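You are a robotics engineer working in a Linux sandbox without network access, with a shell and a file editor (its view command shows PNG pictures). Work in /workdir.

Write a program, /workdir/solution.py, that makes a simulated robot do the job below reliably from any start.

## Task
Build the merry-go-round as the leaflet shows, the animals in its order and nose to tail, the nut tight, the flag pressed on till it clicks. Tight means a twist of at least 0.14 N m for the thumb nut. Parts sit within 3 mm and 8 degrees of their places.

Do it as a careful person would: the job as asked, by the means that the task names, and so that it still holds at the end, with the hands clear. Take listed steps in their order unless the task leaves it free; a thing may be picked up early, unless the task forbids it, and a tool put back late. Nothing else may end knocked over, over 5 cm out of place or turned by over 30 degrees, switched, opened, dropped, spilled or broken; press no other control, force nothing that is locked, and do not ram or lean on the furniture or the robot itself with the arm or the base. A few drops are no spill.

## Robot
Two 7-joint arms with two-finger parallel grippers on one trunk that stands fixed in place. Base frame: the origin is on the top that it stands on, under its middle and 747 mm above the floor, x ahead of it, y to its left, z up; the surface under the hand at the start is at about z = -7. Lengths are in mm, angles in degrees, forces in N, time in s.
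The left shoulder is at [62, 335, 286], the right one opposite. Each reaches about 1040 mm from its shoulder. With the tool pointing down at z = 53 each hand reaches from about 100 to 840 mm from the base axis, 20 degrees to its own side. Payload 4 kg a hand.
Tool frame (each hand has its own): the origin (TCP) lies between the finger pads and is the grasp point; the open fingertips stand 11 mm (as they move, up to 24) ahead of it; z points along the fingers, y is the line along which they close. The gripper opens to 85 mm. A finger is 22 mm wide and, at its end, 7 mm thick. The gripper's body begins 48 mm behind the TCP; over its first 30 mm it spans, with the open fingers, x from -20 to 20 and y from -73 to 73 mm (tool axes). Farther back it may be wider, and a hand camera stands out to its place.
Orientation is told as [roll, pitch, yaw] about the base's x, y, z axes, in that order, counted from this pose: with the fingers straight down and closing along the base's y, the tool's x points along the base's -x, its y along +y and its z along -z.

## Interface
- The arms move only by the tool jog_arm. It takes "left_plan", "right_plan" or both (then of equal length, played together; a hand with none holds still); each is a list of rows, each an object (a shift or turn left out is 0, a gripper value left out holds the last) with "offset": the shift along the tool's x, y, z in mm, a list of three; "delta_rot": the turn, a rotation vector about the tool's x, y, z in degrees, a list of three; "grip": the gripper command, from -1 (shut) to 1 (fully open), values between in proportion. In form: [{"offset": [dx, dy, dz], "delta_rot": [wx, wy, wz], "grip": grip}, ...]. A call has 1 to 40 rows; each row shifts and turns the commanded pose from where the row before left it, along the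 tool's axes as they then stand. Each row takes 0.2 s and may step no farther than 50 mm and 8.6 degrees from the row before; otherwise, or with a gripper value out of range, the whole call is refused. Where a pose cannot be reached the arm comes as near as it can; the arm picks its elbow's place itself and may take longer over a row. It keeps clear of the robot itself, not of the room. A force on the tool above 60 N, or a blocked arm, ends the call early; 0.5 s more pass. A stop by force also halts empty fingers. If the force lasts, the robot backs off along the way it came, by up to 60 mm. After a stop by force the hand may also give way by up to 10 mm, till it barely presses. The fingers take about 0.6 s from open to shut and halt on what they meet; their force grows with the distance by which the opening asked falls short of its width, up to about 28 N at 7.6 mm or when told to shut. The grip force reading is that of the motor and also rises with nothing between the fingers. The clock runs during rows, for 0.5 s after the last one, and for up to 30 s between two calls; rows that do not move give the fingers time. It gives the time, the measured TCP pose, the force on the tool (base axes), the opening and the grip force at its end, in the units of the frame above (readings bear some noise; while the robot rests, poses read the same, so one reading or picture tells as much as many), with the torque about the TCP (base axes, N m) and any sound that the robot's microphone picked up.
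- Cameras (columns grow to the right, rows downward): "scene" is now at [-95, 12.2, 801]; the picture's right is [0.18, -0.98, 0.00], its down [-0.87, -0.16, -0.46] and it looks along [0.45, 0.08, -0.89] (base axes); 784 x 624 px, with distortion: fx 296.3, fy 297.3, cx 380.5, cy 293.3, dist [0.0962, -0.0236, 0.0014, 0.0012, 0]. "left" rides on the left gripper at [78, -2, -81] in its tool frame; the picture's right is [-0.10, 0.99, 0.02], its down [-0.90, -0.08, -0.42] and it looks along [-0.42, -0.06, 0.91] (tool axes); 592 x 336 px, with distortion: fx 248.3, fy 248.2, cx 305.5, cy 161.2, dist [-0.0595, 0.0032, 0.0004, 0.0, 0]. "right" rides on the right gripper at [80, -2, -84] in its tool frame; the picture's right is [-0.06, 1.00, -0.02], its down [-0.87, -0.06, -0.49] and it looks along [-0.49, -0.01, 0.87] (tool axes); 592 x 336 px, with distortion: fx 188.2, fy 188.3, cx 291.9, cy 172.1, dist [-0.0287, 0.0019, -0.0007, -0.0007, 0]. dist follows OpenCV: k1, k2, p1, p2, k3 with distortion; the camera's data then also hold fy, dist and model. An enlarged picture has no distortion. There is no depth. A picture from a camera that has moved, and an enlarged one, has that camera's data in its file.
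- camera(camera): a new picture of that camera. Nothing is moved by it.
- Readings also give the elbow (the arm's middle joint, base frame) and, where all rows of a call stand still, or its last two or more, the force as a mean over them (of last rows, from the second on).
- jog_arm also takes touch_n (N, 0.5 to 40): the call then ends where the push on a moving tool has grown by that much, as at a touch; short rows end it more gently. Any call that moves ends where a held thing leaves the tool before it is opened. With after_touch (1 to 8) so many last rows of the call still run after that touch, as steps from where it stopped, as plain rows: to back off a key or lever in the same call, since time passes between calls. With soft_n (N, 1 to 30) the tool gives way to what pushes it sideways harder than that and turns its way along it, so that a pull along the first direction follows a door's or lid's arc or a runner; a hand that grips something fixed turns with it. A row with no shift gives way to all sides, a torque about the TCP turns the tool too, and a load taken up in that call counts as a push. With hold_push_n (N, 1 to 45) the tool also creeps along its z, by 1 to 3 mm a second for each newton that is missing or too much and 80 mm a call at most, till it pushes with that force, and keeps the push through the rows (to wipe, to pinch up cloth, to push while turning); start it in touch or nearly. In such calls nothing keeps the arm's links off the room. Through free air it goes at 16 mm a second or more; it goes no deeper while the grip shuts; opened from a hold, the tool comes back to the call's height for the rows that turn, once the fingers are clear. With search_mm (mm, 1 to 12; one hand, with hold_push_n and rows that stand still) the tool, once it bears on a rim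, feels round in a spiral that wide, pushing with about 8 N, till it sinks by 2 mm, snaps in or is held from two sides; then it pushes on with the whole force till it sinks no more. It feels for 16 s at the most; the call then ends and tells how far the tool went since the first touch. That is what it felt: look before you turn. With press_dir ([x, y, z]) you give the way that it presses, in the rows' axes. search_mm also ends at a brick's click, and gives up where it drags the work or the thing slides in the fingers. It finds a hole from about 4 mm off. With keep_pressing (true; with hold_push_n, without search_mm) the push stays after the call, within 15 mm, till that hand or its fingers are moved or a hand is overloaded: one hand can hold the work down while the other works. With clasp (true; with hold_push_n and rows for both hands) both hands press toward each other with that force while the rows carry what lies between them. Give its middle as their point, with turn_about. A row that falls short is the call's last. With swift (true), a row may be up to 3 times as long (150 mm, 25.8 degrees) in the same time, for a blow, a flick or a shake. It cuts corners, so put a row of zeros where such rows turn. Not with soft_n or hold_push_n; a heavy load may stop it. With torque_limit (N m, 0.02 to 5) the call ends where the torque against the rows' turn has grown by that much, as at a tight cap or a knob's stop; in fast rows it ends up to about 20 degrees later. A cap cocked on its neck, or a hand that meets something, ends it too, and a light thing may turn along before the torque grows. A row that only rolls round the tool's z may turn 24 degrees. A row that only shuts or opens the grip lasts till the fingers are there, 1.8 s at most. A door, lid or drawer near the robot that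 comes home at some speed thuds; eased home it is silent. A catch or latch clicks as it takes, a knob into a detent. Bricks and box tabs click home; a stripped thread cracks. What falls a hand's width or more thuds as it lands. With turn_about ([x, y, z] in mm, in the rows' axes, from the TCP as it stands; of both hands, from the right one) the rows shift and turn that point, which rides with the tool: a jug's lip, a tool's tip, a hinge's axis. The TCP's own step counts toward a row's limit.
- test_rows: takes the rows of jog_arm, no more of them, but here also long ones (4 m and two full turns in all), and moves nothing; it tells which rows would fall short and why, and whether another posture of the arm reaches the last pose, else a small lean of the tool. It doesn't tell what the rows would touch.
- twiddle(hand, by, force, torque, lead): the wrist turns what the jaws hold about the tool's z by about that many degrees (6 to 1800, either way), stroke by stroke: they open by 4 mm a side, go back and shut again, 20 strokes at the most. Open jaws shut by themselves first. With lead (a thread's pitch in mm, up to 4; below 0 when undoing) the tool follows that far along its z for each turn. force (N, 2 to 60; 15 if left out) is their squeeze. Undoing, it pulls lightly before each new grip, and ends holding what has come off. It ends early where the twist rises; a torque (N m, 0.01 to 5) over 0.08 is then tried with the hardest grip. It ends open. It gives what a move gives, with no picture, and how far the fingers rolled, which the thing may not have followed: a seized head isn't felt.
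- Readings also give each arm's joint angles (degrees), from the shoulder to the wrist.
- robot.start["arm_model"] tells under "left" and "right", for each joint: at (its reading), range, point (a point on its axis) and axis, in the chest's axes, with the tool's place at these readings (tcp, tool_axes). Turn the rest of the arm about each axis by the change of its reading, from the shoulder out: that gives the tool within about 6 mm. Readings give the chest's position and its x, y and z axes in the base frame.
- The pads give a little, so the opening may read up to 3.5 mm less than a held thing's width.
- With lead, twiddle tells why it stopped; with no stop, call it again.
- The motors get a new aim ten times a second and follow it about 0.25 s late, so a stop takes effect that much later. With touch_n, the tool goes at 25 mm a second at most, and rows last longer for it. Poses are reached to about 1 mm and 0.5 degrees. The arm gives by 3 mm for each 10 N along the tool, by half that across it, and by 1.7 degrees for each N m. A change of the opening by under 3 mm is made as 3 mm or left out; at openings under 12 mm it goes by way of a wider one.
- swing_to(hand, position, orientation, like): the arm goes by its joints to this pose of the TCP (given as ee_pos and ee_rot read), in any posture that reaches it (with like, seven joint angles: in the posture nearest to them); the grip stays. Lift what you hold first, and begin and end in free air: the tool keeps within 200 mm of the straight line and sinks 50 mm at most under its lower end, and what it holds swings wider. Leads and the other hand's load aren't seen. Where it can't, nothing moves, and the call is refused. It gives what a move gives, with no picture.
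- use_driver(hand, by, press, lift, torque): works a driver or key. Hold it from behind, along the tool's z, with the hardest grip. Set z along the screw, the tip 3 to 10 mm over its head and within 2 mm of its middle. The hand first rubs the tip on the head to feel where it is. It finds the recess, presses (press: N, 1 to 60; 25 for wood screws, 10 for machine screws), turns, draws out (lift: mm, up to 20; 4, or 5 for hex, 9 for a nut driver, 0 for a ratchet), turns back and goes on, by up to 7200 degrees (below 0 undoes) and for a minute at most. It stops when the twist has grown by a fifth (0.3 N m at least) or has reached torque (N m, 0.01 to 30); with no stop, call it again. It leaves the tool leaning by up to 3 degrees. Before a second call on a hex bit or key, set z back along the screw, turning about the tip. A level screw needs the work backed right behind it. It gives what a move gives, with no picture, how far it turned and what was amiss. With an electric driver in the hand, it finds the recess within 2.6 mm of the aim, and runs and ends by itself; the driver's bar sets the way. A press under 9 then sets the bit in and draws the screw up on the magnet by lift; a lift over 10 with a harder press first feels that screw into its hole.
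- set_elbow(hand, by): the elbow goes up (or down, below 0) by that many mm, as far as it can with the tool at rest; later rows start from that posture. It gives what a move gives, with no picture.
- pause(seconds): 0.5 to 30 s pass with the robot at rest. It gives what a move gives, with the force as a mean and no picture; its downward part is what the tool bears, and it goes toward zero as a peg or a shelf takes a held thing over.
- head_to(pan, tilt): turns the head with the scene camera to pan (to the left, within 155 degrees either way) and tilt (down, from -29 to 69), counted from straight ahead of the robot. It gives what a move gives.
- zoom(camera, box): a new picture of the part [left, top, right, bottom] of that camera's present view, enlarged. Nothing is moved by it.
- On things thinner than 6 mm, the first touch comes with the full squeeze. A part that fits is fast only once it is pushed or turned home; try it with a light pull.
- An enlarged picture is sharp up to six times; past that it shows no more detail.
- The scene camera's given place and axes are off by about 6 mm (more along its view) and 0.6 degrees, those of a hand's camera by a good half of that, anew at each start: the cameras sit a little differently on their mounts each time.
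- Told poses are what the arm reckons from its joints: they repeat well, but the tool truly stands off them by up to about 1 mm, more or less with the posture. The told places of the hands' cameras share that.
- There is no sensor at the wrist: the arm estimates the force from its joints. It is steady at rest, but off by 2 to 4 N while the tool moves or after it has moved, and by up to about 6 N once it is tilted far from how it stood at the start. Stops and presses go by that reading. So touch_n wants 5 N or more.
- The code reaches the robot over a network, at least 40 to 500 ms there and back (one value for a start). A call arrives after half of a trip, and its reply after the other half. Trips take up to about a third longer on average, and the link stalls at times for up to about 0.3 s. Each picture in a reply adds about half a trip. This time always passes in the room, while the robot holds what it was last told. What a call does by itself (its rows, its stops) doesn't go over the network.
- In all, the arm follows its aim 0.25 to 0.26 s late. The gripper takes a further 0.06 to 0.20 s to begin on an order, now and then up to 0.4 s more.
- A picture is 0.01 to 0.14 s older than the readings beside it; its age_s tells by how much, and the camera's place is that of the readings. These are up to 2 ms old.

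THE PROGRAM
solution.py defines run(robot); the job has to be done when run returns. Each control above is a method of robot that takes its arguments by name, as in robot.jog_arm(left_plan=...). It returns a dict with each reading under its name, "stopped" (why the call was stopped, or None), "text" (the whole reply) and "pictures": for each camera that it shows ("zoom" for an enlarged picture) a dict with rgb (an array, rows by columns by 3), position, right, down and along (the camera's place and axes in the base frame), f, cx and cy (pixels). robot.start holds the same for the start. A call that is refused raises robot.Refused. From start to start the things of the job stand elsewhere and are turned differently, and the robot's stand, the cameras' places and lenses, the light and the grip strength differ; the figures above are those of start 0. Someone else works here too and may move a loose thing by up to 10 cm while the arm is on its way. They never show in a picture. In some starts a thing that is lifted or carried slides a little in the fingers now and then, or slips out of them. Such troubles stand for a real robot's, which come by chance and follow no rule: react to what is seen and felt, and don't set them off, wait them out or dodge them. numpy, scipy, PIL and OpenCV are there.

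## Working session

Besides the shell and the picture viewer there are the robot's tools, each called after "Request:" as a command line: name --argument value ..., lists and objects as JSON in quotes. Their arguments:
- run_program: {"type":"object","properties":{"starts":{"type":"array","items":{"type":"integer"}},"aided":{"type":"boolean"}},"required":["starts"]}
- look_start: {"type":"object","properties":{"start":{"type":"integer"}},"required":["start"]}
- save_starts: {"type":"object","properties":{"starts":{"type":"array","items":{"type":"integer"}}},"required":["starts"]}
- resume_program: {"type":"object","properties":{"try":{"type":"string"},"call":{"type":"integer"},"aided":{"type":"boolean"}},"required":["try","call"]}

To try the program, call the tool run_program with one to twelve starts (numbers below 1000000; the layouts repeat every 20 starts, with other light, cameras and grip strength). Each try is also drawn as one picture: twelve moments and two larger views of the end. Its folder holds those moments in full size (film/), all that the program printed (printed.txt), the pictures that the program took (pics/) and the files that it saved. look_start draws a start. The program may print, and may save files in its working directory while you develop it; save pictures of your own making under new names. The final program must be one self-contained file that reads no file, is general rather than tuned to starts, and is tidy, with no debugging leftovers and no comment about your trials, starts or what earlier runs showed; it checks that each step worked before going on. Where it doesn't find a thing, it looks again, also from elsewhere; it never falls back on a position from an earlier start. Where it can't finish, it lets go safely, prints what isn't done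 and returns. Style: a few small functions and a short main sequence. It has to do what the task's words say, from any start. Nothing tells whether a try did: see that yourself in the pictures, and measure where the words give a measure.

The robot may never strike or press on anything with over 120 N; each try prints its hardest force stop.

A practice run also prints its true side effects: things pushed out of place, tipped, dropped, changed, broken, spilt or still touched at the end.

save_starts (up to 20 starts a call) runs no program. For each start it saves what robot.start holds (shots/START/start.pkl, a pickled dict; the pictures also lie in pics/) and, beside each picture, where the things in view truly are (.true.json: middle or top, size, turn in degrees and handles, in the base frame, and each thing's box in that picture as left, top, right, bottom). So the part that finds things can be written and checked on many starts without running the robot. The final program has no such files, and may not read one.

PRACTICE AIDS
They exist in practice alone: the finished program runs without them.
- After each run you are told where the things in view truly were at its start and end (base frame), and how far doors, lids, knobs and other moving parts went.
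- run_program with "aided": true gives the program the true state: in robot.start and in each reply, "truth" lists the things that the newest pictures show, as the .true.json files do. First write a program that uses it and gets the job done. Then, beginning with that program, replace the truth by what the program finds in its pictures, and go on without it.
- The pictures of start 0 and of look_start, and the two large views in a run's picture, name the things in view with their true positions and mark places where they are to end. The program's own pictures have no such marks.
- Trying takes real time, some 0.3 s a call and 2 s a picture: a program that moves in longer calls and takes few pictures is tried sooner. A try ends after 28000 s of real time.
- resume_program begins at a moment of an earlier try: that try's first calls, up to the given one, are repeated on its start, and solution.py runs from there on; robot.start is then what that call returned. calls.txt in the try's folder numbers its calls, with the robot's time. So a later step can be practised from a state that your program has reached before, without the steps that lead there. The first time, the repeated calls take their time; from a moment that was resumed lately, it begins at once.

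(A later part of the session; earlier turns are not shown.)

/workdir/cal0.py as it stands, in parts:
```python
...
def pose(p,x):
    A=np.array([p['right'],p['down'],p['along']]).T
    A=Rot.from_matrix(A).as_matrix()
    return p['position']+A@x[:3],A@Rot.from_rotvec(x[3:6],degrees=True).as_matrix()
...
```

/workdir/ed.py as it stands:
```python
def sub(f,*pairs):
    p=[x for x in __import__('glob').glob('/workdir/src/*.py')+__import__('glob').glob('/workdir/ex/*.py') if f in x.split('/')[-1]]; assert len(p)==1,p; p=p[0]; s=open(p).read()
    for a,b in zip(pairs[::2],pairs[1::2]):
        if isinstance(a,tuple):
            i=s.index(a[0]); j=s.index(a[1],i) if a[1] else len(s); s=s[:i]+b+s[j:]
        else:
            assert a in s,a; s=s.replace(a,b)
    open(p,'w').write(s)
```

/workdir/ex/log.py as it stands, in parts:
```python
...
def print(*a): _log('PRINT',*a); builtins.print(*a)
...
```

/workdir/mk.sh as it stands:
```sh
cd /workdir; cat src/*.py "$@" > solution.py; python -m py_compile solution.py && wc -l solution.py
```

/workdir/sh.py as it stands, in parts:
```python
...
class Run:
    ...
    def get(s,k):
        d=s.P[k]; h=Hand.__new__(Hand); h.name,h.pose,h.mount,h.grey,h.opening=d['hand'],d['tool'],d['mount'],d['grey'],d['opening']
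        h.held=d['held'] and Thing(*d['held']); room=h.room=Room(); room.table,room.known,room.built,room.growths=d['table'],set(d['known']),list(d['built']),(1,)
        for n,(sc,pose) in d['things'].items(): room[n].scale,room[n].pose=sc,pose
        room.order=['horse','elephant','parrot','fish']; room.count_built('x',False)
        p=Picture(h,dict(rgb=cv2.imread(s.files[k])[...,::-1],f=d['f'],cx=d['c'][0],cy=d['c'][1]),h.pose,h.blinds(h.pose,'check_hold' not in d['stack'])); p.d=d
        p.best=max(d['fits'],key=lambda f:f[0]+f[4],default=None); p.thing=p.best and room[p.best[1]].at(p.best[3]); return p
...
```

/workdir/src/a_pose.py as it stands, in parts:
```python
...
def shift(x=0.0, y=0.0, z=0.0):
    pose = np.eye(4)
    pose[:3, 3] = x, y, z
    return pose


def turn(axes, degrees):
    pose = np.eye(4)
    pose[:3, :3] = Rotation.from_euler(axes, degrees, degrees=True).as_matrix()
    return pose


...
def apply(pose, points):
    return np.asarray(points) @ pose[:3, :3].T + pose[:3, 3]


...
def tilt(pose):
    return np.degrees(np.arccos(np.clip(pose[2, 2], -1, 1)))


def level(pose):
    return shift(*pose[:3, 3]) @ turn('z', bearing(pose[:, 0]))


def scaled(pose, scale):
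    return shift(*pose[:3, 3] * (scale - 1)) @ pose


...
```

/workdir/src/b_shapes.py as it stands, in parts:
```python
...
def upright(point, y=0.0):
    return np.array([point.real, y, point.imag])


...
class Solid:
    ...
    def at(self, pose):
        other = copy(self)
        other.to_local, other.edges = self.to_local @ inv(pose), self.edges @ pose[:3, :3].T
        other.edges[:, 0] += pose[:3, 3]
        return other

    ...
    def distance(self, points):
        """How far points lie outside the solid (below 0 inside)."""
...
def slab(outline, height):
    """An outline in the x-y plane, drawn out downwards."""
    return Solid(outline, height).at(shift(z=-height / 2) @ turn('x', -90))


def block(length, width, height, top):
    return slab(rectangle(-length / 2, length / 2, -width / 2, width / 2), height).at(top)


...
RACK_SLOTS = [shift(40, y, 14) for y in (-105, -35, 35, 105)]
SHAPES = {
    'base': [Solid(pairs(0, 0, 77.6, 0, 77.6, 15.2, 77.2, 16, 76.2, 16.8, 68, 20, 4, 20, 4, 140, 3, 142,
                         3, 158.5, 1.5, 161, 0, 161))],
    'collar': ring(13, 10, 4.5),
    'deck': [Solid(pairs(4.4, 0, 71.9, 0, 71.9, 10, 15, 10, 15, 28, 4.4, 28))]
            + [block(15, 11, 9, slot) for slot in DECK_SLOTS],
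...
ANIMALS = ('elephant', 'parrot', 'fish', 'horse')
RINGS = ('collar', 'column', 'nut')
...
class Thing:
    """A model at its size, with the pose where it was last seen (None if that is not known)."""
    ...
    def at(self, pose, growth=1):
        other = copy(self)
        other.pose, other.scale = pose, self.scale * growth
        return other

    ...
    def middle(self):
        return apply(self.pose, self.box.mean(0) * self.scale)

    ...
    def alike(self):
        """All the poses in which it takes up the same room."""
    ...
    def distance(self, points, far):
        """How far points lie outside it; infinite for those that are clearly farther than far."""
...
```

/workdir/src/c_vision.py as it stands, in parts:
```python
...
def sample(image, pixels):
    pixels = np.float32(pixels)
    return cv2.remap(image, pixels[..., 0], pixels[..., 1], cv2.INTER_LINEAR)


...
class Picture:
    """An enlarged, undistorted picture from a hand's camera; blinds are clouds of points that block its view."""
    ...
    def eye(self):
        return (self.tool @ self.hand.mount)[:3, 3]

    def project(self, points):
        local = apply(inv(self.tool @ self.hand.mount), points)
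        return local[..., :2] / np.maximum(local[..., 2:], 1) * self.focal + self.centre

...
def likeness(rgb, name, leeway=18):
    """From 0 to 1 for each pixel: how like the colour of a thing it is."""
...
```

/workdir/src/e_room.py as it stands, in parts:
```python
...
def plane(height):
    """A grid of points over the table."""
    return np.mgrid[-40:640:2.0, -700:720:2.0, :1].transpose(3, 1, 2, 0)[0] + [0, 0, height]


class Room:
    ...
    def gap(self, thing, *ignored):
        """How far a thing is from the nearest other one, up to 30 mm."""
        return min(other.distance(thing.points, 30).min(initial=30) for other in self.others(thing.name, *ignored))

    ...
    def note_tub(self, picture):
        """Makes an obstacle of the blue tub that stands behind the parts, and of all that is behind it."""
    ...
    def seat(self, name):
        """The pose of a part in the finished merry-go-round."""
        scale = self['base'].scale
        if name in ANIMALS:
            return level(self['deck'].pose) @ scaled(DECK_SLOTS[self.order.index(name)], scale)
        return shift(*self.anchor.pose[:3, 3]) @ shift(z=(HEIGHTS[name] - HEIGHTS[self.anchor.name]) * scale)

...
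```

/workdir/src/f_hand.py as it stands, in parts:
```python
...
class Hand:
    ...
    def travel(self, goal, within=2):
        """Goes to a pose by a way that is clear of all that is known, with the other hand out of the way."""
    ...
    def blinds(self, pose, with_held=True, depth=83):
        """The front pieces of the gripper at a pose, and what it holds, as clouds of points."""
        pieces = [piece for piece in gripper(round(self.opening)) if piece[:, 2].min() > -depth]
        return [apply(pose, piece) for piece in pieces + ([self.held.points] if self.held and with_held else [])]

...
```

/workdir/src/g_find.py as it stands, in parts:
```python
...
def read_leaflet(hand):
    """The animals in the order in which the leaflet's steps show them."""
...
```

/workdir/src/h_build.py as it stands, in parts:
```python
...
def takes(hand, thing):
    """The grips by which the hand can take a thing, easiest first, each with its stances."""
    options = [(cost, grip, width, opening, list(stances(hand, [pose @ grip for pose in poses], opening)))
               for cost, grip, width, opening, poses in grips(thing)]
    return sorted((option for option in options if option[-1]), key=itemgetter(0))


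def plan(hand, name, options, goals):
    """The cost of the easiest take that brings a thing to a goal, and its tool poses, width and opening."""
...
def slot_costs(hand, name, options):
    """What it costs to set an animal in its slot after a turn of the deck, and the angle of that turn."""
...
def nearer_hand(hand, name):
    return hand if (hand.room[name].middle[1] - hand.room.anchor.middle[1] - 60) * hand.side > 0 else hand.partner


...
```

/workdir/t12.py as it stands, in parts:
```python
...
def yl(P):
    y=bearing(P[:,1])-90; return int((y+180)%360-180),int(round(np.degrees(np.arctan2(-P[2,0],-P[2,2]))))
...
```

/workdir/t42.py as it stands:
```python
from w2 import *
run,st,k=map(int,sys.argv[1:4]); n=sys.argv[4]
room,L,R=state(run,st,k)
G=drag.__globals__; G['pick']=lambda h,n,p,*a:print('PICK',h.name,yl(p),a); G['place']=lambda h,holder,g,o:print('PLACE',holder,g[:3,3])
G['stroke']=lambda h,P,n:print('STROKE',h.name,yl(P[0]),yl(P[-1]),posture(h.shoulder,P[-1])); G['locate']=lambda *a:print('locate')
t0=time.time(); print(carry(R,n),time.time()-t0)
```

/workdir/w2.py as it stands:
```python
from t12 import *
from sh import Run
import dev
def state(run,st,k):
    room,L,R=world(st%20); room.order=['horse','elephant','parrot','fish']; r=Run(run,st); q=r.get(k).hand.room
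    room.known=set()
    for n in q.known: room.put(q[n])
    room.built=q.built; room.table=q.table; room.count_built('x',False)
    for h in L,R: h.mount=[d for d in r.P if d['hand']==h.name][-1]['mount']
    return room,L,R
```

View /workdir/v/a.png

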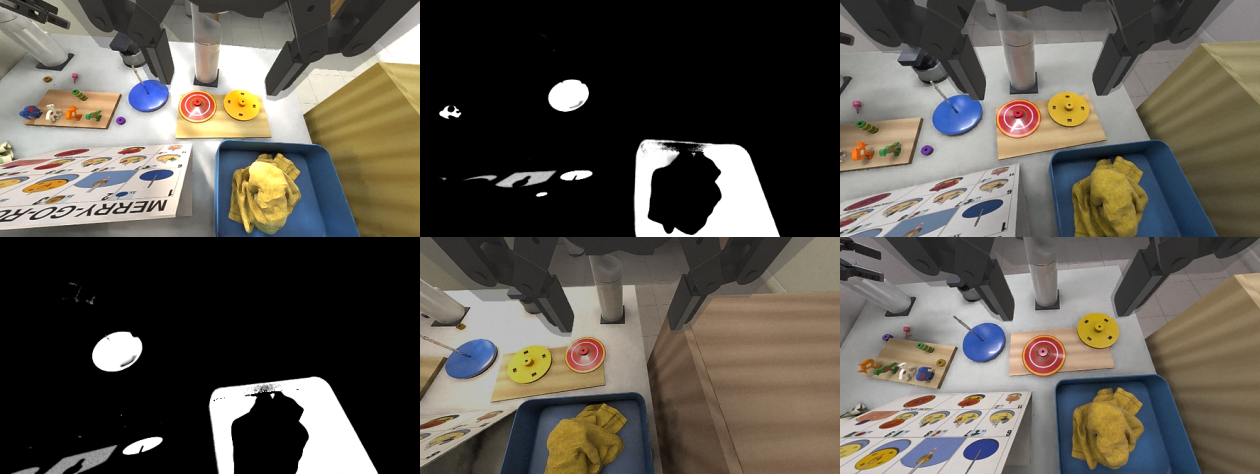

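```bash
cd /workdir && cat > e3.py <<'E'
from ed import sub
sub('e_room',("    def note_tub(","    def seat("),
'''    def note_tub(self, hand):
        """Makes an obstacle of the blue tub that stands behind the parts, and of all that is behind it."""
        picture = hand.picture(blinds=hand.blinds(hand.pose) + [self['leaflet'].points, self['base'].points])
        grid = plane(self.table + 100)
        blue = sample(likeness(picture.rgb, 'base') * picture.clear, picture.project(grid)) > 0.6
        blobs = cv2.connectedComponents(cv2.medianBlur(np.uint8(blue), 3))[1]
        points = grid[(blobs > 0) & (np.bincount(blobs.ravel())[blobs] > 600)]
        if len(points):
            hull = cv2.convexHull(np.float32(points[:, None, :2] + [(-10, -10), (-10, 10), (250, 0)]).reshape(-1, 2))
            outline = cv2.approxPolyDP(hull, 3, True)[:, 0] @ [1, 1j]
            self.fixtures.append(Thing('tub', 1, shift(z=self.table + 100), [slab(outline, 100)]))

''')
sub('m_main',"left.room.note_tub(left.picture())\n    right.room.order = read_leaflet(right)\n","right.room.order = read_leaflet(right)\n    right.travel(right.parking)\n    left.room.note_tub(left)\n")
E
python e3.py; cat > t43.py <<'E'
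from sh import *
for dname in sorted(glob.glob('runs/040_*')+glob.glob('runs/03[278]_*')):
    a,b=dname[5:8],dname.split('start')[1]; r=Run(a,b); ks=[d['k'] for d in r.P if d['stack'][-1]=='prepare']
    if not ks: continue
    d=r.P[ks[0]]; p=r.get(ks[0]); h=p.hand
    h.picture=lambda blinds:Picture(h,dict(rgb=p.rgb*h.grey,f=d['f'],cx=d['c'][0],cy=d['c'][1]),h.pose,blinds)
    h.room.note_tub(h); T=d['truth']['tub']
    tub=Thing('x',1,shift(*T['centre'])@turn('z',T['yaw']),[block(*T['size'],shift(z=T['size'][2]/2))])
    if len(h.room.fixtures)<4: print(b,'NONE',end='; '); continue
    f=h.room.fixtures[3]; w,l=np.array(T['size'][:2])/2; F=apply(tub.pose,[(x*(w-25),-l,0) for x in(-1,0,1)]+[(w,-l+30,0)])
    print(b,np.int32(f.distance(F,500)),end='; ')
print()
for n in ANIMALS:
    o=SHAPES[n][0].outline; P=np.float32(np.c_[o.real,o.imag]); m=cv2.moments(P); c=complex(m['m10'],m['m01'])/m['m00']
    H=cv2.convexHull(P)[:,0]@[1,1j]; S=np.roll(H,-1)-H; u=(c-H)/S*abs(S)
    print(n,[(int(np.degrees(np.angle(s))),int(np.degrees(np.arctan2(min(v.real,abs(s)-v.real),v.imag)))) for s,v in zip(S,u) if -1<v.real<abs(s)+1])
E
python t43.py; cat > t44.py <<'E'
from w2 import *
run,st,k=map(int,sys.argv[1:4]); n=sys.argv[4]
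room,L,R=state(run,st,k); t=room[n]; print(t.pose.round(2),room['leaflet'].pose[:3,3])
O=takes(R,t); print([(yl(o[4][0][2]),yl(o[1])[1]) for o in O if o[3]-o[2]<10])
E
python t44.py 40 6 90 horse; python t44.py 38 6 127 elephant
```

```text
[[  -0.15   -0.01   -0.99  315.34]
 [  -0.     -1.      0.01 -123.77]
 [  -0.99    0.      0.15   24.18]
 [   0.      0.      0.      1.  ]] [395.68 110.25  -8.41]
[((0, -1), -82), ((0, -8), -89), ((0, -15), -96), ((0, -22), -103), ((0, -29), -110), ((179, 1), 82), ((0, -35), -116), ((179, 8), 89), ((179, 15), 96), ((179, 22), 103), ((179, 29), 110)]
[[   0.18   -0.04   -0.98  349.67]
 [   0.01    1.     -0.04 -209.49]
 [   0.98   -0.      0.18   19.34]
 [   0.      0.      0.      1.  ]] [395.53 110.12  -7.82]
[((2, -3), -82), ((2, -10), -89), ((2, -17), -96), ((2, -24), -103), ((2, -31), -110), ((-177, 3), 82), ((2, -37), -116), ((-177, 10), 89), ((-177, 17), 96), ((-177, 24), 103), ((-177, 31), 110)]Traceback (most recent call last):
  File "/workdir/t43.py", line 7, in <module>
    h.room.note_tub(h); T=d['truth']['tub']
    ~~~~~~~~~~~~~~~^^^
  File "/workdir/src/e_room.py", line 83, in note_tub
    picture = hand.picture(blinds=hand.blinds(hand.pose) + [self['leaflet'].points, self['base'].points])
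                                                            ^^^^^^^^^^^^^^^^^^^^^^
  File "/workdir/src/b_shapes.py", line 182, in points
    return apply(self.pose, self.cloud * self.scale)
  File "/workdir/src/a_pose.py", line 56, in apply
    return np.asarray(points) @ pose[:3, :3].T + pose[:3, 3]
                                ~~~~^^^^^^^^
TypeError: 'NoneType' object is not subscriptable
```

```bash
cd /workdir && sed -i "s/if d\['stack'\]\[-1\]=='prepare'\]/if d['stack'][-1]=='prepare' and 'base' in d['known']]/" t43.py && python t43.py | sed 's/  */ /g'
```

```text
0 [-6 -8 -3 -4]; 1 [-2 -6 -3 -3]; 19 [-46 -46 -46 -46]; 2 [-48 -48 -48 -48]; 3 [-5 -7 -4 -5]; 5 [-6 -6 -5 -6]; 6 [-24 -46 -46 -46]; 7 [-8 -9 -4 -6]; 10 [-7 -8 -7 0]; 11 [-4 -5 -5 -2]; 12 [-11 -10 -10 -3]; 14 [-4 -6 -4 -2]; Traceback (most recent call last):
  File "/workdir/t43.py", line 7, in <module>
    h.room.note_tub(h); T=d['truth']['tub']
                          ~~~~~~~~~~^^^^^^^
KeyError: 'tub'
```

```bash
cd /workdir && sed -i "s/    if not ks: continue/    if not ks or 'tub' not in r.P[ks[0]]['truth']: continue/; s/+glob.glob('runs\/03\[278\]_\*')/+glob.glob('runs\/03[78]_*')/" t43.py && python t43.py | sed 's/  */ /g'
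```

```text
10 [-7 -8 -7 0]; 11 [-4 -5 -5 -2]; 12 [-11 -10 -10 -3]; 14 [-4 -6 -4 -2]; 17 [ 3 -4 -4 -8]; 2 [-8 -8 -7 0]; 8 [-5 -7 -7 -3]; 9 [-1 -5 -3 -3]; 12 [ -9 -11 -10 -3]; 14 [-3 -6 -4 -2]; 17 [ 2 -6 -5 -5]; 18 [ -7 -11 -6 -10]; 19 [ -9 -13 -9 -4]; 21 [-6 -6 -4 0]; 23 [-6 -5 -4 -2]; 6 [ -2 -7 -7 -12]; 8 [-4 -8 -5 -6]; 9 [-3 -5 -3 -3]; 22 [ -8 -9 -11 -4]; 23 [-6 -5 -4 -2]; 24 [-5 -7 -5 -3]; 25 [ -9 -11 -9 -7]; 26 [ -4 -5 -4 -13]; 27 [-11 -13 -8 -2]; 28 [-3 -6 -6 -5]; 6 [ -2 -7 -7 -12]; 9 [-3 -5 -3 -3]; 
elephant [(0, 10), (54, 21), (98, 21), (130, 0), (-169, 22), (-130, 3), (-79, 25)]
parrot [(0, 10), (72, 47), (140, 5), (-133, 22), (-70, 4), (-48, 16)]
fish [(0, 11), (69, 30), (109, 0), (154, 22), (-164, 7), (-90, 7), (-58, 23)]
horse [(0, 11), (56, 12), (81, 12), (135, 7), (-148, 40), (-78, 8), (-56, 14)]
```

```bash
cd /workdir && cat > e4.py <<'E'
from ed import sub
sub('e_room',"hand.blinds(hand.pose) + [self['leaflet'].points, self['base'].points])","hand.blinds(hand.pose) + [self['leaflet'].points])",
"np.uint8(blue), 3))[1]","np.uint8(blue & (grid[..., 1] > self['base'].middle[1] + 190)), 3))[1]",
"[(-10, -10), (-10, 10), (250, 0)]","[(-13, -13), (-13, 13), (250, 0)]")
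sub('b_shapes',("    def resting_ways(","    def distance(self, points, far)"),
'''    def attitudes(self):
        """The poses in which it may stand or lie on a level top, at one heading."""
        fallen = [turn('YZ', angles) for angles in FALLEN.get(self.name, ())]
        return [np.eye(4)] + [shift(z=-self.at(way).points[:, 2].min()) @ way for way in fallen]

    def resting_ways(self):
        """Its attitudes at all the headings that look different."""
        yaws = {'deck': range(0, 360, 4), 'rack': range(-40, 41, 4), 'leaflet': range(-32, 33, 4)}.get(self.name, range(0, 360, 12))
        return [turn('z', yaw) @ way for way in self.attitudes()
                for yaw in ([0] if self.name in ('base', 'roof', *RINGS) and tilt(way) < 1 else yaws)]

''',
"""RINGS = ('collar', 'column', 'nut')
""","""RINGS = ('collar', 'column', 'nut')

# How things may lie: their tilt, and their spin round their own upright.
FALLEN = {name: [(90, 0)] for name in RINGS}
FALLEN['flag'] = [(96, 76), (96, 128), (96, 180), (96, -128), (96, -76), (73, 80), (73, -80)]
FALLEN.update({name: [(90, 90), (90, -90), *product(tips, [0])] for name, tips in zip(ANIMALS, (
    (54, 98, -79, -169), (72, -48, -133), (69, 154, -58, -90), (56, 81, -56, -78, -148)))})
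""")
sub('h_build',"for pitch in (-120, -60, 60, 120)]","for pitch in range(60, 360, 60)]",
("def stopover(","def nearer_hand("),
'''def stopover(hand, thing, options, seats):
    """A plan that puts a thing on the rack, in a slot if it can, so that another grip takes it on from there."""
    def leads_on(stop):
        onward = takes(taker, thing.at(stop))
        if thing.name in ANIMALS and tilt(stop) < tilt(thing.pose) - 45:
            return bool(onward)
        if thing.name in ANIMALS and tilt(stop) < 20:
            return any(cost < np.inf for cost, _ in slot_costs(taker, thing.name, onward))
        return plan(taker, thing.name, onward, seats + slots)[1]

    room, taker, rack = hand.room, nearer_hand(hand, 'rack'), level(hand.room['rack'].pose)
    slots = [rack @ scaled(slot, thing.scale) @ turn('z', yaw) for slot, yaw in product(RACK_SLOTS, (0, 180))]
    slots = [slot for slot in slots if thing.name in ANIMALS and room.gap(thing.at(slot), 'rack') > 5]
    ways = [thing.at(way) for way in thing.attitudes()[thing.name in ANIMALS:] if tilt(way) < tilt(thing.pose) + 25]
    tops = [rack @ scaled(shift(x, y, 14), thing.scale) @ turn('z', yaw) @ shift(*-way.middle[:2]) @ way.alike()[0]
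            for way in sorted(ways, key=lambda way: -way.pose[2, :3] @ thing.pose[2, :3])[:3]
            for x, y, yaw in product((-5, -35), range(90, -91, -45), range(0, 360, 30))]
    for stop in slots + [top for top in tops if room.gap(thing.at(top), 'rack') > 22]:
        first = plan(hand, thing.name, options, [stop])[1]
        if first and leads_on(stop):
            return first


''')
E
python e4.py; bash mk.sh ex/log.py; sed -i "s/print('PLACE',holder,g\[:3,3\])/print('PLACE',holder,g[:3,3],tilt(g),bearing(g[:,2]))/" t42.py; (python t42.py 40 6 90 horse > /tmp/a2 2>&1 & python t42.py 38 6 127 elephant > /tmp/a3 2>&1 & wait); cat /tmp/a2 /tmp/a3;  python t43.py | head -1 | sed 's/  */ /g'
```

```text
1543 solution.py
PICK right (179, 22) (np.float64(9.563171105343924), np.float64(23.563171105343926))
PLACE rack [ 269.12 -139.67   22.79] 81.0 -56.419442659469595
True 3.5263571739196777
PICK right (-177, 24) (np.float64(9.54643417225933), np.float64(23.54643417225933))
PLACE rack [ 271.01 -142.4    18.7 ] 79.00000000000001 -56.36710218086699
True 3.9483625888824463
10 [-10 -11 -11 -3]; 11 [-7 -8 -8 -5]; 12 [-14 -13 -13 -6]; 14 [-7 -9 -8 -5]; 17 [ -1 -8 -7 -11]; 2 [-11 -11 -11 -2]; 8 [ -8 -11 -11 -6]; 9 [-7 -7 -6 -5]; 12 [-14 -13 -13 -6]; 14 [ -6 -10 -8 -5]; 17 [ -1 -10 -8 -8]; 18 [-11 -14 -10 -14]; 19 [-13 -16 -12 -7]; 21 [ -9 -10 -7 -1]; 23 [-10 -8 -7 -6]; 6 [ -8 -10 -11 -16]; 8 [ -7 -11 -8 -9]; 9 [-6 -8 -6 -5]; 22 [-11 -13 -14 -6]; 23 [-10 -9 -7 -6]; 24 [ -8 -10 -8 -6]; 25 [-12 -14 -12 -10]; 26 [ -8 -8 -7 -15]; 27 [-15 -16 -11 -5]; 28 [ -6 -10 -9 -8]; 6 [ -8 -10 -11 -16]; 9 [-6 -8 -6 -5]; 
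```

```bash
cd /workdir && ls && cat mk.sh && wc -l src/* && ls runs | tail -15
```

```text
__pycache__
cal.pkl
cal0.py
cal1.py
dev.py
e1.py
e2.py
e3.py
e4.py
e5.py
ed.py
ex
keep.pkl
lg.sh
mk.sh
mont.py
mv.py
old
pics
pl.sh
raw.py
rs.py
runs
sh.py
shots
solution.py
src
src_bak_ctx10
src_bak_ctx9
st1.py
st2.py
st3.py
st4.py
st5.py
st6.py
start0
t1.py
t10.py
t11.py
t12.py
t13.py
t14.py
t15.py
t16.py
t17.py
t18.py
t19.py
t2.py
t20.py
t21.py
t22.py
t23.py
t24.py
t25.py
t26.py
t27.py
t28.py
t29.py
t3.py
t30.py
t31.py
t32.py
t33.py
t34.py
t4.py
t40.py
t41.py
t42.py
t43.py
t44.py
t5.py
t6.py
t7.py
t8.py
t9.py
tr.py
v
w2.py
x4.npy
cd /workdir; cat src/*.py "$@" > solution.py; python -m py_compile solution.py && wc -l solution.py
  110 src/a_pose.py
  233 src/b_shapes.py
  174 src/c_vision.py
  141 src/e_room.py
  212 src/f_hand.py
  173 src/g_find.py
  317 src/h_build.py
  107 src/m_main.py
 1467 total
038_start6
038_start7
038_start8
038_start9
039_start9
040_start18
040_start22
040_start23
040_start24
040_start25
040_start26
040_start27
040_start28
040_start6
040_start9
```

```bash
cd /workdir && cat src/h_build.py src/m_main.py
```

```text
# ---------------------------------------------------------------- handling the parts

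def animal_holds(x, z, length):
    """By the flanks if it stands or has tipped onto an end; by nose and tail if it lies on its side."""
    return ([(shift(along, 0, 14), 10) for along in (-16, -10, 10, 16)]
            + [(shift(z=28.5) @ turn('y', pitch) @ shift(z=-7), 10) for pitch in range(60, 360, 60)]
            + [(shift(x, 0, z) @ turn('XZ', [side, 90]) @ shift(z=-3.5), length) for side in (-90, 90)])


def lying_hold(x, z, yaw, width):
    return shift(x, 0, z) @ turn('YZ', [-90, yaw]), width


# Where a part can be held: the place of the pads' lowest corners, with z up and y across the jaws, and its width there.
HOLDS = {
    'collar': [(shift(z=1.8), 26), lying_hold(11, 13, 0, 26)],
    'deck': [(shift(z=13) @ turn('z', yaw), 30) for yaw in range(0, 90, 18)],
    'column': [(shift(z=25), 22), lying_hold(9, 36, 0, 22), lying_hold(9, 22, 90, 44)],
    'roof': [(shift(z=22), 30)],
    'nut': [(shift(z=3), 28), lying_hold(12, 16, 0, 28)],
    'flag': [(shift(z=4), 18), lying_hold(7, 13, 0, 18), lying_hold(6, 6, 0, 18), lying_hold(3, 23, 90, 46)],
    'horse': animal_holds(0.5, 34, 50), 'elephant': animal_holds(2, 26, 46),
    'parrot': animal_holds(14.5, 43, 18), 'fish': animal_holds(0, 33, 48),
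}
LEANS = 0, -7, 7, -14, 14, -22, 22, -29, 29, -36, 36, -43, 43, -50, 50, -56
SHORT_OF_SEAT = {'nut': 11, 'flag': 3}  # how high they rest before they are screwed or pressed home
DABS = (0, 0), (0, 0), (0, 0.8), (0, -0.8), (1.3, 0), (-1.3, 0), (1.3, 1), (-1.3, -1), (1.3, -1), (-1.3, 1), (2.8, 0), (-2.8, 0)
BACK = shift(z=-35)  # from a grip to where the fingers are clear of the part


def grips(thing):
    """Ways to hold a thing as it lies: cost, tool pose in its frame, width, opening and the poses that it applies to."""
    for hold, width in HOLDS[thing.name]:
        width, poses = width * thing.scale, [pose for pose in thing.alike() if tilt(pose @ hold) < 38]
        for yaw, lean, play in product((0,) if len(poses) == 18 or thing.name == 'deck' else (0, 180), LEANS, (14, 6)):
            off = np.clip(lean / 3, -8, 8)
            tool = tool_at((0, 0, (11 - abs(off)) * np.sin(np.radians(abs(lean)))), yaw, lean) @ shift(-off, 0, -fingertip(width))
            grip = scaled(hold, thing.scale) @ tool
            lever = norm(apply(grip, [0, 0, 15])[:2]) if tilt(hold) < 45 else 0
            yield abs(lean + 15) / 60 + 1.5 * (play < 10) + (lever / 20) ** 2, grip, width, width + play, poses


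def stances(hand, poses, opening):
    """Cost, joint angles and pose for those tool poses that the hand can come to, leave and lift a part from."""
    for pose in poses:
        cost = hand.strain([pose @ BACK, pose, shift(z=max(60, 260 - pose[2, 3])) @ pose]) + hand.room.whim()
        if cost < np.inf:
            cost += hand.crowding([pose, pose @ scaled(BACK, 0.4), pose @ BACK], opening)
        if cost < np.inf:  # clutter that has no model stands at the far side of the table
            yield cost + max(0, apply(pose, [40, 0, -120])[0] - 430) / 80, posture(hand.shoulder, pose), pose


def takes(hand, thing):
    """The grips by which the hand can take a thing, easiest first, each with its stances."""
    options = [(cost, grip, width, opening, list(stances(hand, [pose @ grip for pose in poses], opening)))
               for cost, grip, width, opening, poses in grips(thing)]
    return sorted((option for option in options if option[-1]), key=itemgetter(0))


def plan(hand, name, options, goals):
    """The cost of the easiest take that brings a thing to a goal, and its tool poses, width and opening."""
    best = np.inf, None
    with hand.room.without([name]):
        for cost, grip, width, opening, picks in options:
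            for end in stances(hand, [goal @ grip for goal in goals if cost + 1 < best[0]], opening):
                total, start = min(((cost + pick[0] + end[0] + abs(pick[1] - end[1]).max() / 120, pick[2]) for pick in picks),
                                   key=itemgetter(0))
                if total < best[0] and hand.crowding([end[2]], width) < np.inf:
                    best = total, (start, end[2], width, opening)
    return best


def slot_costs(hand, name, options):
    """What it costs to set an animal in its slot after a turn of the deck, and the angle of that turn."""
    room, axis = hand.room, hand.room['deck'].pose[:3, 3]
    for angle in sorted(range(-180, 180, 15), key=abs):
        room.move_built(orbit(axis, angle))
        cost = plan(hand, name, options, [room.seat(name)])[0]
        room.move_built(orbit(axis, -angle))
        yield cost, angle


def stopover(hand, thing, options, seats):
    """A plan that puts a thing on the rack, in a slot if it can, so that another grip takes it on from there."""
    def leads_on(stop):
        onward = takes(taker, thing.at(stop))
        if thing.name in ANIMALS and tilt(stop) < tilt(thing.pose) - 45:
            return bool(onward)
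        if thing.name in ANIMALS and tilt(stop) < 20:
            return any(cost < np.inf for cost, _ in slot_costs(taker, thing.name, onward))
        return plan(taker, thing.name, onward, seats + slots)[1]

    room, taker, rack = hand.room, nearer_hand(hand, 'rack'), level(hand.room['rack'].pose)
    slots = [rack @ scaled(slot, thing.scale) @ turn('z', yaw) for slot, yaw in product(RACK_SLOTS, (0, 180))]
    slots = [slot for slot in slots if thing.name in ANIMALS and room.gap(thing.at(slot), 'rack') > 5]
    ways = [thing.at(way) for way in thing.attitudes()[thing.name in ANIMALS:] if tilt(way) < tilt(thing.pose) + 25]
    tops = [rack @ scaled(shift(x, y, 14), thing.scale) @ turn('z', yaw) @ shift(*-way.middle[:2]) @ way.alike()[0]
            for way in sorted(ways, key=lambda way: -way.pose[2, :3] @ thing.pose[2, :3])[:3]
            for x, y, yaw in product((-5, -35), range(90, -91, -45), range(0, 360, 30))]
    for stop in slots + [top for top in tops if room.gap(thing.at(top), 'rack') > 22]:
        first = plan(hand, thing.name, options, [stop])[1]
        if first and leads_on(stop):
            return first


def nearer_hand(hand, name):
    return hand if (hand.room[name].middle[1] - hand.room.anchor.middle[1] - 60) * hand.side > 0 else hand.partner


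def reach(hand, name, pose, opening):
    """Brings the fingers to a thing, after a last look from just in front of it."""
    room, before = hand.room, hand.room[name]
    hand.open(opening)
    hand.travel(pose @ BACK)
    if not glance(hand, before, (1, 1, 0.6 * (name not in room.built), 0.05, 0.05, 0.5)):
        raise Trouble(f'the {name} is no longer where it was')
    pose = room[name].pose @ inv(before.pose) @ pose
    hand.move(pose @ BACK)
    if hand.feel(pose, 4) and hand.miss(pose) > 4:
        raise Trouble(f'the fingers met something on their way to the {name}')


def pick(hand, name, pose, width, opening):
    reach(hand, name, pose, opening)
    hand.open(0)
    if abs(hand.opening - width) > 5:
        raise Trouble(f'the fingers missed the {name}')
    hand.held = hand.room[name].at(inv(hand.pose) @ hand.room[name].pose)
    hand.room.known.discard(name)


def side_views(hand, held):
    """The other hand's picture of a held thing, if it has a good one, set right by where it sees the merry-go-round."""
    room, partner = hand.room, hand.partner
    partner.open(85)
    blinds = partner.blinds(partner.pose) + hand.blinds(hand.pose, False, 130)
    bearings, picture = partner.portrait(room.anchor, blinds), partner.portrait(held, blinds)
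    score, seen = nudge(bearings.slide(room.anchor, 10, 2)[1], bearings, 3, room.others(room.anchor.name) + [held])
    picture.tool = shift(*(room.anchor.middle - seen.middle)) @ picture.tool
    return [picture] if score > SEEN and picture.share(held, room.others()) > 0.35 else []


def check_hold(hand):
    """Looks from both hands how the held thing sits between the fingers: it may have slid or swung."""
    held, pads, others = hand.held.at(hand.pose @ hand.held.pose), hand.pose @ shift(z=18), hand.room.others()
    own = hand.portrait(held, hand.blinds(hand.pose, False))
    slid = [held.at(shift(z=z) @ pads @ shift(x) @ turn('y', swing) @ inv(pads) @ held.pose)
            for x, z, swing in product((-3, 0, 3), range(-22, 9, 2), range(-24, 25, 6))]
    for pictures in [own] + side_views(hand, held), [own]:
        slid.sort(key=lambda guess: sum(picture.slide(guess, 0, 2)[0] for picture in pictures))
        fits = [fit(guess, pictures, (1.5, 0.5, 1.5, 0.7, 3, 0.7), 2, others, hand.pose) for guess in [held] + slid[-8:]]
        score, best = max(fits, key=lambda pair: pair[0] - norm(to_vector(inv(held.pose) @ pair[1].pose)) / 200)
        if score > SEEN:
            seen = nudge(best, own, 1)[1]
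            hand.held = seen.at(inv(hand.pose) @ seen.pose)
            return


def check_holder(hand, name, hover):
    """Looks past the held thing at what it is to go onto, from as near to a pose above that as may be."""
    room, planned = hand.room, hand.room[name].pose
    for _ in range(3):
        above = shift(*(room[name].pose - planned)[:2, 3]) @ hover
        aside = [(0, 0, 0)] + list(product((50, 110, 190), range(0, 360, 45), (10, 70)))
        go_to_see(hand, room[name], [((r + z) / 130, shift(*apply(turn('z', yaw), [r, 0, z])) @ above) for r, yaw, z in aside])
        if glance(hand, room[name].at(level(room[name].pose)), (3, 3, 0, 0, 0, 2)):
            return
        search(hand, name)
    raise Trouble(f'the {name} cannot be made out')


def ease_on(hand):
    """Pushes a ring that has caught on the rod and, if it stays, feels round for the way on."""
    caught = hand.pose[2, 3]
    hand.jog([{}] * 6, hold_push_n=8, press_dir=hand.down)
    if hand.pose[2, 3] > caught - 3.5:
        hand.jog([{}] * 3, hold_push_n=8, search_mm=4, press_dir=hand.down)


def lower(hand, depth, on_rod=False):
    """Lowers the held thing, feeling its way where it catches on the rod; tells whether it rests at about that depth."""
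    height = hand.pose[2, 3] - depth
    for tries in range(5 * on_rod, -1, -1):
        touched = hand.feel(shift(z=height - 13 - hand.pose[2, 3]) @ hand.pose, 2.5 if on_rod else 1.3)
        if hand.pose[2, 3] < height + (10 if depth > 50 else 3.5):
            return touched
        if tries:
            ease_on(hand)
    return False


def place(hand, holder, goal, opening):
    """Sets the held thing down at a pose on a holder, straight from above, and lets go."""
    room, name = hand.room, hand.held.name
    on_rod = holder != 'rack' and name not in ANIMALS
    rise = room.table + ROD_TIP * hand.held.scale + 20 - goal[2, 3] if on_rod else 30
    goal = inv(level(room[holder].pose)) @ shift(z=rise) @ goal

    def hover():
        return level(room[holder].pose) @ goal @ shift(*offset) @ inv(hand.held.pose)

    for offset in [(0, 0)] * 3 if on_rod else DABS:
        check_holder(hand, holder, hover())
        hand.travel(hover())
        check_hold(hand)
        glance(hand, room[holder], (1, 1, 0, 0, 0, 1))
        hand.travel(hover(), 0.4)
        hand.sink(shift(z=-15) @ hover())
        if lower(hand, rise - 15, on_rod):
            room.put(hand.held.at(hand.pose @ hand.held.pose))
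            hand.open(opening)
            return hand.move(hand.pose @ BACK, within=2)
        hand.move(shift(z=hover()[2, 3] - hand.pose[2, 3]) @ hand.pose, within=2)
    raise Trouble(f'the {name} does not go home')


def touches(point, leans):
    """Tool poses that bring the shut fingertips to just above a point."""
    return [tool_at(point + [0, 0, 4], yaw, lean) @ shift(-np.clip(lean / 2, -9, 9), 0, -fingertip(0))
            for yaw, lean in product(range(0, 360, 20), leans)]


def stroke(hand, poses, name):
    """Draws a thing along under the shut fingertips, which follow poses that lie just above it."""
    reach(hand, name, poses[0], 0)
    hand.feel(shift(z=-14) @ hand.pose, 1)
    lowered = shift(*(hand.pose - poses[0])[:3, 3])
    hand.follow([lowered @ pose for pose in poses[1:]], 4, hold_push_n=6, press_dir=hand.down)
    hand.move(shift(z=20) @ hand.pose, within=2)


def turning_stroke(hand, angle):
    """A hand and its tool poses that turn the deck by an angle, if there are any."""
    room, axis = hand.room, hand.room['deck'].pose[:3, 3]
    rim = apply(room['deck'].pose, np.array([60, 0, 10]) * room['deck'].scale)
    tips = [tip for yaw in range(0, 360, 45) for tip in touches(apply(orbit(axis, yaw), rim), (0, -22, 22))]
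    starts = [(cost, (each, [orbit(axis, part) @ tip for part in spaced(0, angle, 15)]))
              for each in (hand, hand.partner) for cost, _, tip in stances(each, tips, 0)]
    with room.without(room.built):  # what is built keeps its distance, as it turns with the hand
        return cheapest(starts, lambda way: way[0].strain(way[1]) + way[0].crowding(way[1] + [way[1][-1] @ BACK], 0))


def turn_deck(hand, name, options):
    """Turns the deck, if that is worth it, so that an animal's slot comes to where it is easiest to get at."""
    room, period = hand.room, 360 / len(hand.room['deck'].alike())  # on a bare deck any slot will do
    turns = [(cost, angle, remainder(angle, period)) for cost, angle in slot_costs(hand, name, options) if cost < np.inf]
    for _, angle, needed in sorted(turns, key=lambda row: row[0] + bool(row[2]) + abs(row[2]) / 450):
        way = needed and turning_stroke(hand, needed)
        if way:
            stroke(*way, 'deck')
        if way or not needed:
            room.move_built(orbit(room['deck'].pose[:3, 3], angle))
            return way and locate(way[0], 'deck')


def carry(hand, name):
    """Takes a part to its seat or, where no grip serves at both ends, to a stopover; tells whether there was a way."""
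    room, thing = hand.room, hand.room[name]
    options = takes(hand, thing)
    if name in ANIMALS:
        turn_deck(hand, name, options)
    seats = thing.at(room.seat(name) @ shift(z=SHORT_OF_SEAT.get(name, 0))).alike()
    if name == 'deck':
        seats = [seat @ turn('z', yaw) for seat, yaw in product(seats, range(0, 90, 18))]
    holder, way = room.anchor.name, plan(hand, name, options, seats)[1]
    if way is None:
        holder, way = 'rack', stopover(hand, thing, options, seats)
    if way:
        start, end, width, opening = way
        pick(hand, name, start, width, opening)
        place(hand, holder, end @ inv(start) @ thing.pose, opening)
    return bool(way)


def drag(hand, name):
    """Draws a part to where there are more ways to grip it; tells whether there was such a place."""
    room, thing = hand.room, hand.room[name]
    top = thing.points[thing.points[:, 2] > thing.points[:, 2].max() - 2].mean(0)
    tips = touches(top, LEANS) if thing.size[2] < 38 or abs(thing.pose[2, 2]) < 0.94 else []
    options = [(cost - tilt(pose) / 20, pose) for cost, _, pose in stances(hand, tips, 0)]
    with room.without([name]):
        strokes = [(len(takes(hand, thing)), None)]
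        for length, yaw in product((30, 60, 100, 150), range(0, 360, 30)):
            moves = [shift(*apply(turn('z', yaw), [part, 0, 0])) for part in spaced(15, length, 15)]
            moved = thing.at(moves[-1] @ thing.pose)
            fall = room.ground(thing.middle, name) - room.ground(apply(scaled(moves[-1], 1.2), thing.middle), name)
            if min(room.gap(thing.at(shift(z=3) @ move @ thing.pose)) for move in moves) > 0:
                pose = cheapest(options, lambda pose: sum(next(stances(hand, [move @ pose], 0), [np.inf])[0] for move in moves[::-3]))
                if pose is not None:
                    strokes.append((len(takes(hand, moved)) / (1 + length / 200 + abs(fall) / 5), [pose, moves[-1] @ pose]))
    _, poses = max(strokes, key=itemgetter(0))
    if poses:
        stroke(hand, poses, name)
    return bool(poses)


def is_seated(hand, name, above=0):
    """Looks whether a part sits where it belongs, or at most so much higher."""
    room = hand.room
    locate(hand, name)
    if norm((room[name].middle - room.seat(name)[:3, 3])[:2]) < 120:
        glance(hand, room.anchor, (3, 3, 0, 0, 0, 2))
    errors = [to_vector(inv(room.seat(name)) @ pose) for pose in room[name].alike()]
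    return any(norm(e[:2]) < 3 and -3 < e[2] < above + 3 and norm(e[3:6 if name in ANIMALS else 5]) < 8 for e in errors)


def let_go(hand):
    """Puts a held thing back where it was taken and draws the hand away."""
    if hand.held:
        origin = hand.room[hand.held.name].pose @ inv(hand.held.pose)
        hand.travel(shift(z=20) @ origin, 0.3)
        lower(hand, 20)
    if hand.pose[2, 3] < 250:
        hand.open(min(85, hand.opening + 8))
        hand.move(hand.pose @ BACK, within=2)


# ---------------------------------------------------------------- the job

TORQUE = 0.2  # N m, safely over the 0.14 that count as tight


def prepare(left, right):
    """Parks the hands, calibrates their cameras, reads the leaflet and finds the parts."""
    for hand in left, right:
        hand.rise()
    for hand in left, right:
        hand.swing(hand.parking)
        hand.balance()
    search(right, 'leaflet')
    right.travel(lookouts(right, False)[2])
    search(right, 'base')
    calibrate(right, 0.05)
    right.room.order = read_leaflet(right)
    right.travel(right.parking)
    left.room.note_tub(left)
    calibrate(left, 0.0005)
    left.travel(left.parking)
    search(right, 'deck', 'roof', 'rack', 'column', *ANIMALS, 'collar', 'nut', 'flag')
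    left.parking, right.parking = post(left), post(right)


def mount(hand, name):
    """Brings a part nearer to its seat unless it is seen to be there; tells whether it was."""
    room = hand.room
    room.count_built(name, False)
    if is_seated(hand, name, SHORT_OF_SEAT.get(name, 0)):
        room.count_built(name, True)
        return True
    for other in room.others(name, 'rack', 'leaflet', *room.built):
        if other.name in SHAPES and other.distance(room[name].points, 30).min() < 30:
            locate(hand, other.name)
    if not any(means(each, name) for means, each in product((carry, drag), (hand, hand.partner))):
        raise Trouble(f'the {name} cannot be taken as it lies')
    return False


def reach_from_above(hand, name, point, opening):
    """Brings the fingertips of the hand that is best placed for it straight down to a point; gives that hand."""
    poses = [tool_at(point, yaw, 0) @ shift(z=-fingertip(opening)) for yaw in range(0, 360, 20)]
    options = [(cost, each, pose) for each in (hand, hand.partner) for cost, _, pose in stances(each, poses, opening)]
    if not options:
        raise Trouble(f'the {name} is out of reach')
    _, hand, pose = min(options, key=itemgetter(0))
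    reach(hand, name, pose, opening)
    return hand


def tighten(hand, name):
    """Screws the nut down; tells whether it took the twist and is seen to sit on the roof."""
    nut = hand.room[name]
    hand = reach_from_above(hand, name, nut.middle - [0, 0, 2], nut.size[0] + 14)
    tight = any('rose to the torque' in hand.call(hand.robot.twiddle, hand=hand.name, by=720, torque=TORQUE, lead=1.25)['text']
                for _ in range(5))
    hand.move(hand.pose @ BACK, within=2)
    return is_seated(hand, name) and tight


def press(hand, name):
    """Presses on the flag's pole, harder and harder; tells whether it clicked and is seen to sit on the rod."""
    flag = hand.room[name]
    if not hand.room.clicked:
        hand = reach_from_above(hand, name, apply(flag.pose, [0, 0, flag.size[2] + 3]), 0)
        hand.feel(hand.pose @ shift(z=8), 1)
        for force in range(12, 46, 4):
            if not hand.room.clicked:
                hand.jog([{}] * 6, hold_push_n=force)
        hand.move(hand.pose @ BACK, within=2)
    return is_seated(hand, name) and hand.room.clicked


def attempt(hand, step, name):
    """Goes at a step until it is seen to have worked; tells whether it has."""
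    hand.room.setbacks = 0
    for _ in range(10):
        try:
            if step(nearer_hand(hand, name), name):
                return True
        except Trouble as trouble:
            print(f'Trying again: {trouble}.')
            hand.room.setbacks += 1
            for each in hand, hand.partner:
                with suppress(Trouble):
                    let_go(each)
    return False


def run(robot):
    room = Room()
    left, right = Hand(robot, room, 'left'), Hand(robot, room, 'right')
    left.partner, right.partner = right, left
    try:
        prepare(left, right)
        steps = [(mount, name) for name in ('collar', 'deck', *room.order, 'column', *room.order, 'roof', 'nut')]
        steps += [(tighten, 'nut'), (mount, 'flag'), (press, 'flag')]
        while steps and attempt(right, *steps[0]):
            steps.pop(0)
        print('Not done: ' + ', '.join(f'{step.__name__} {name}' for step, name in steps) if steps else 'All done.')
        for hand in left, right:
            hand.travel(hand.parking)
    except Trouble as trouble:
        print(f'Stopped: {trouble}.')
```

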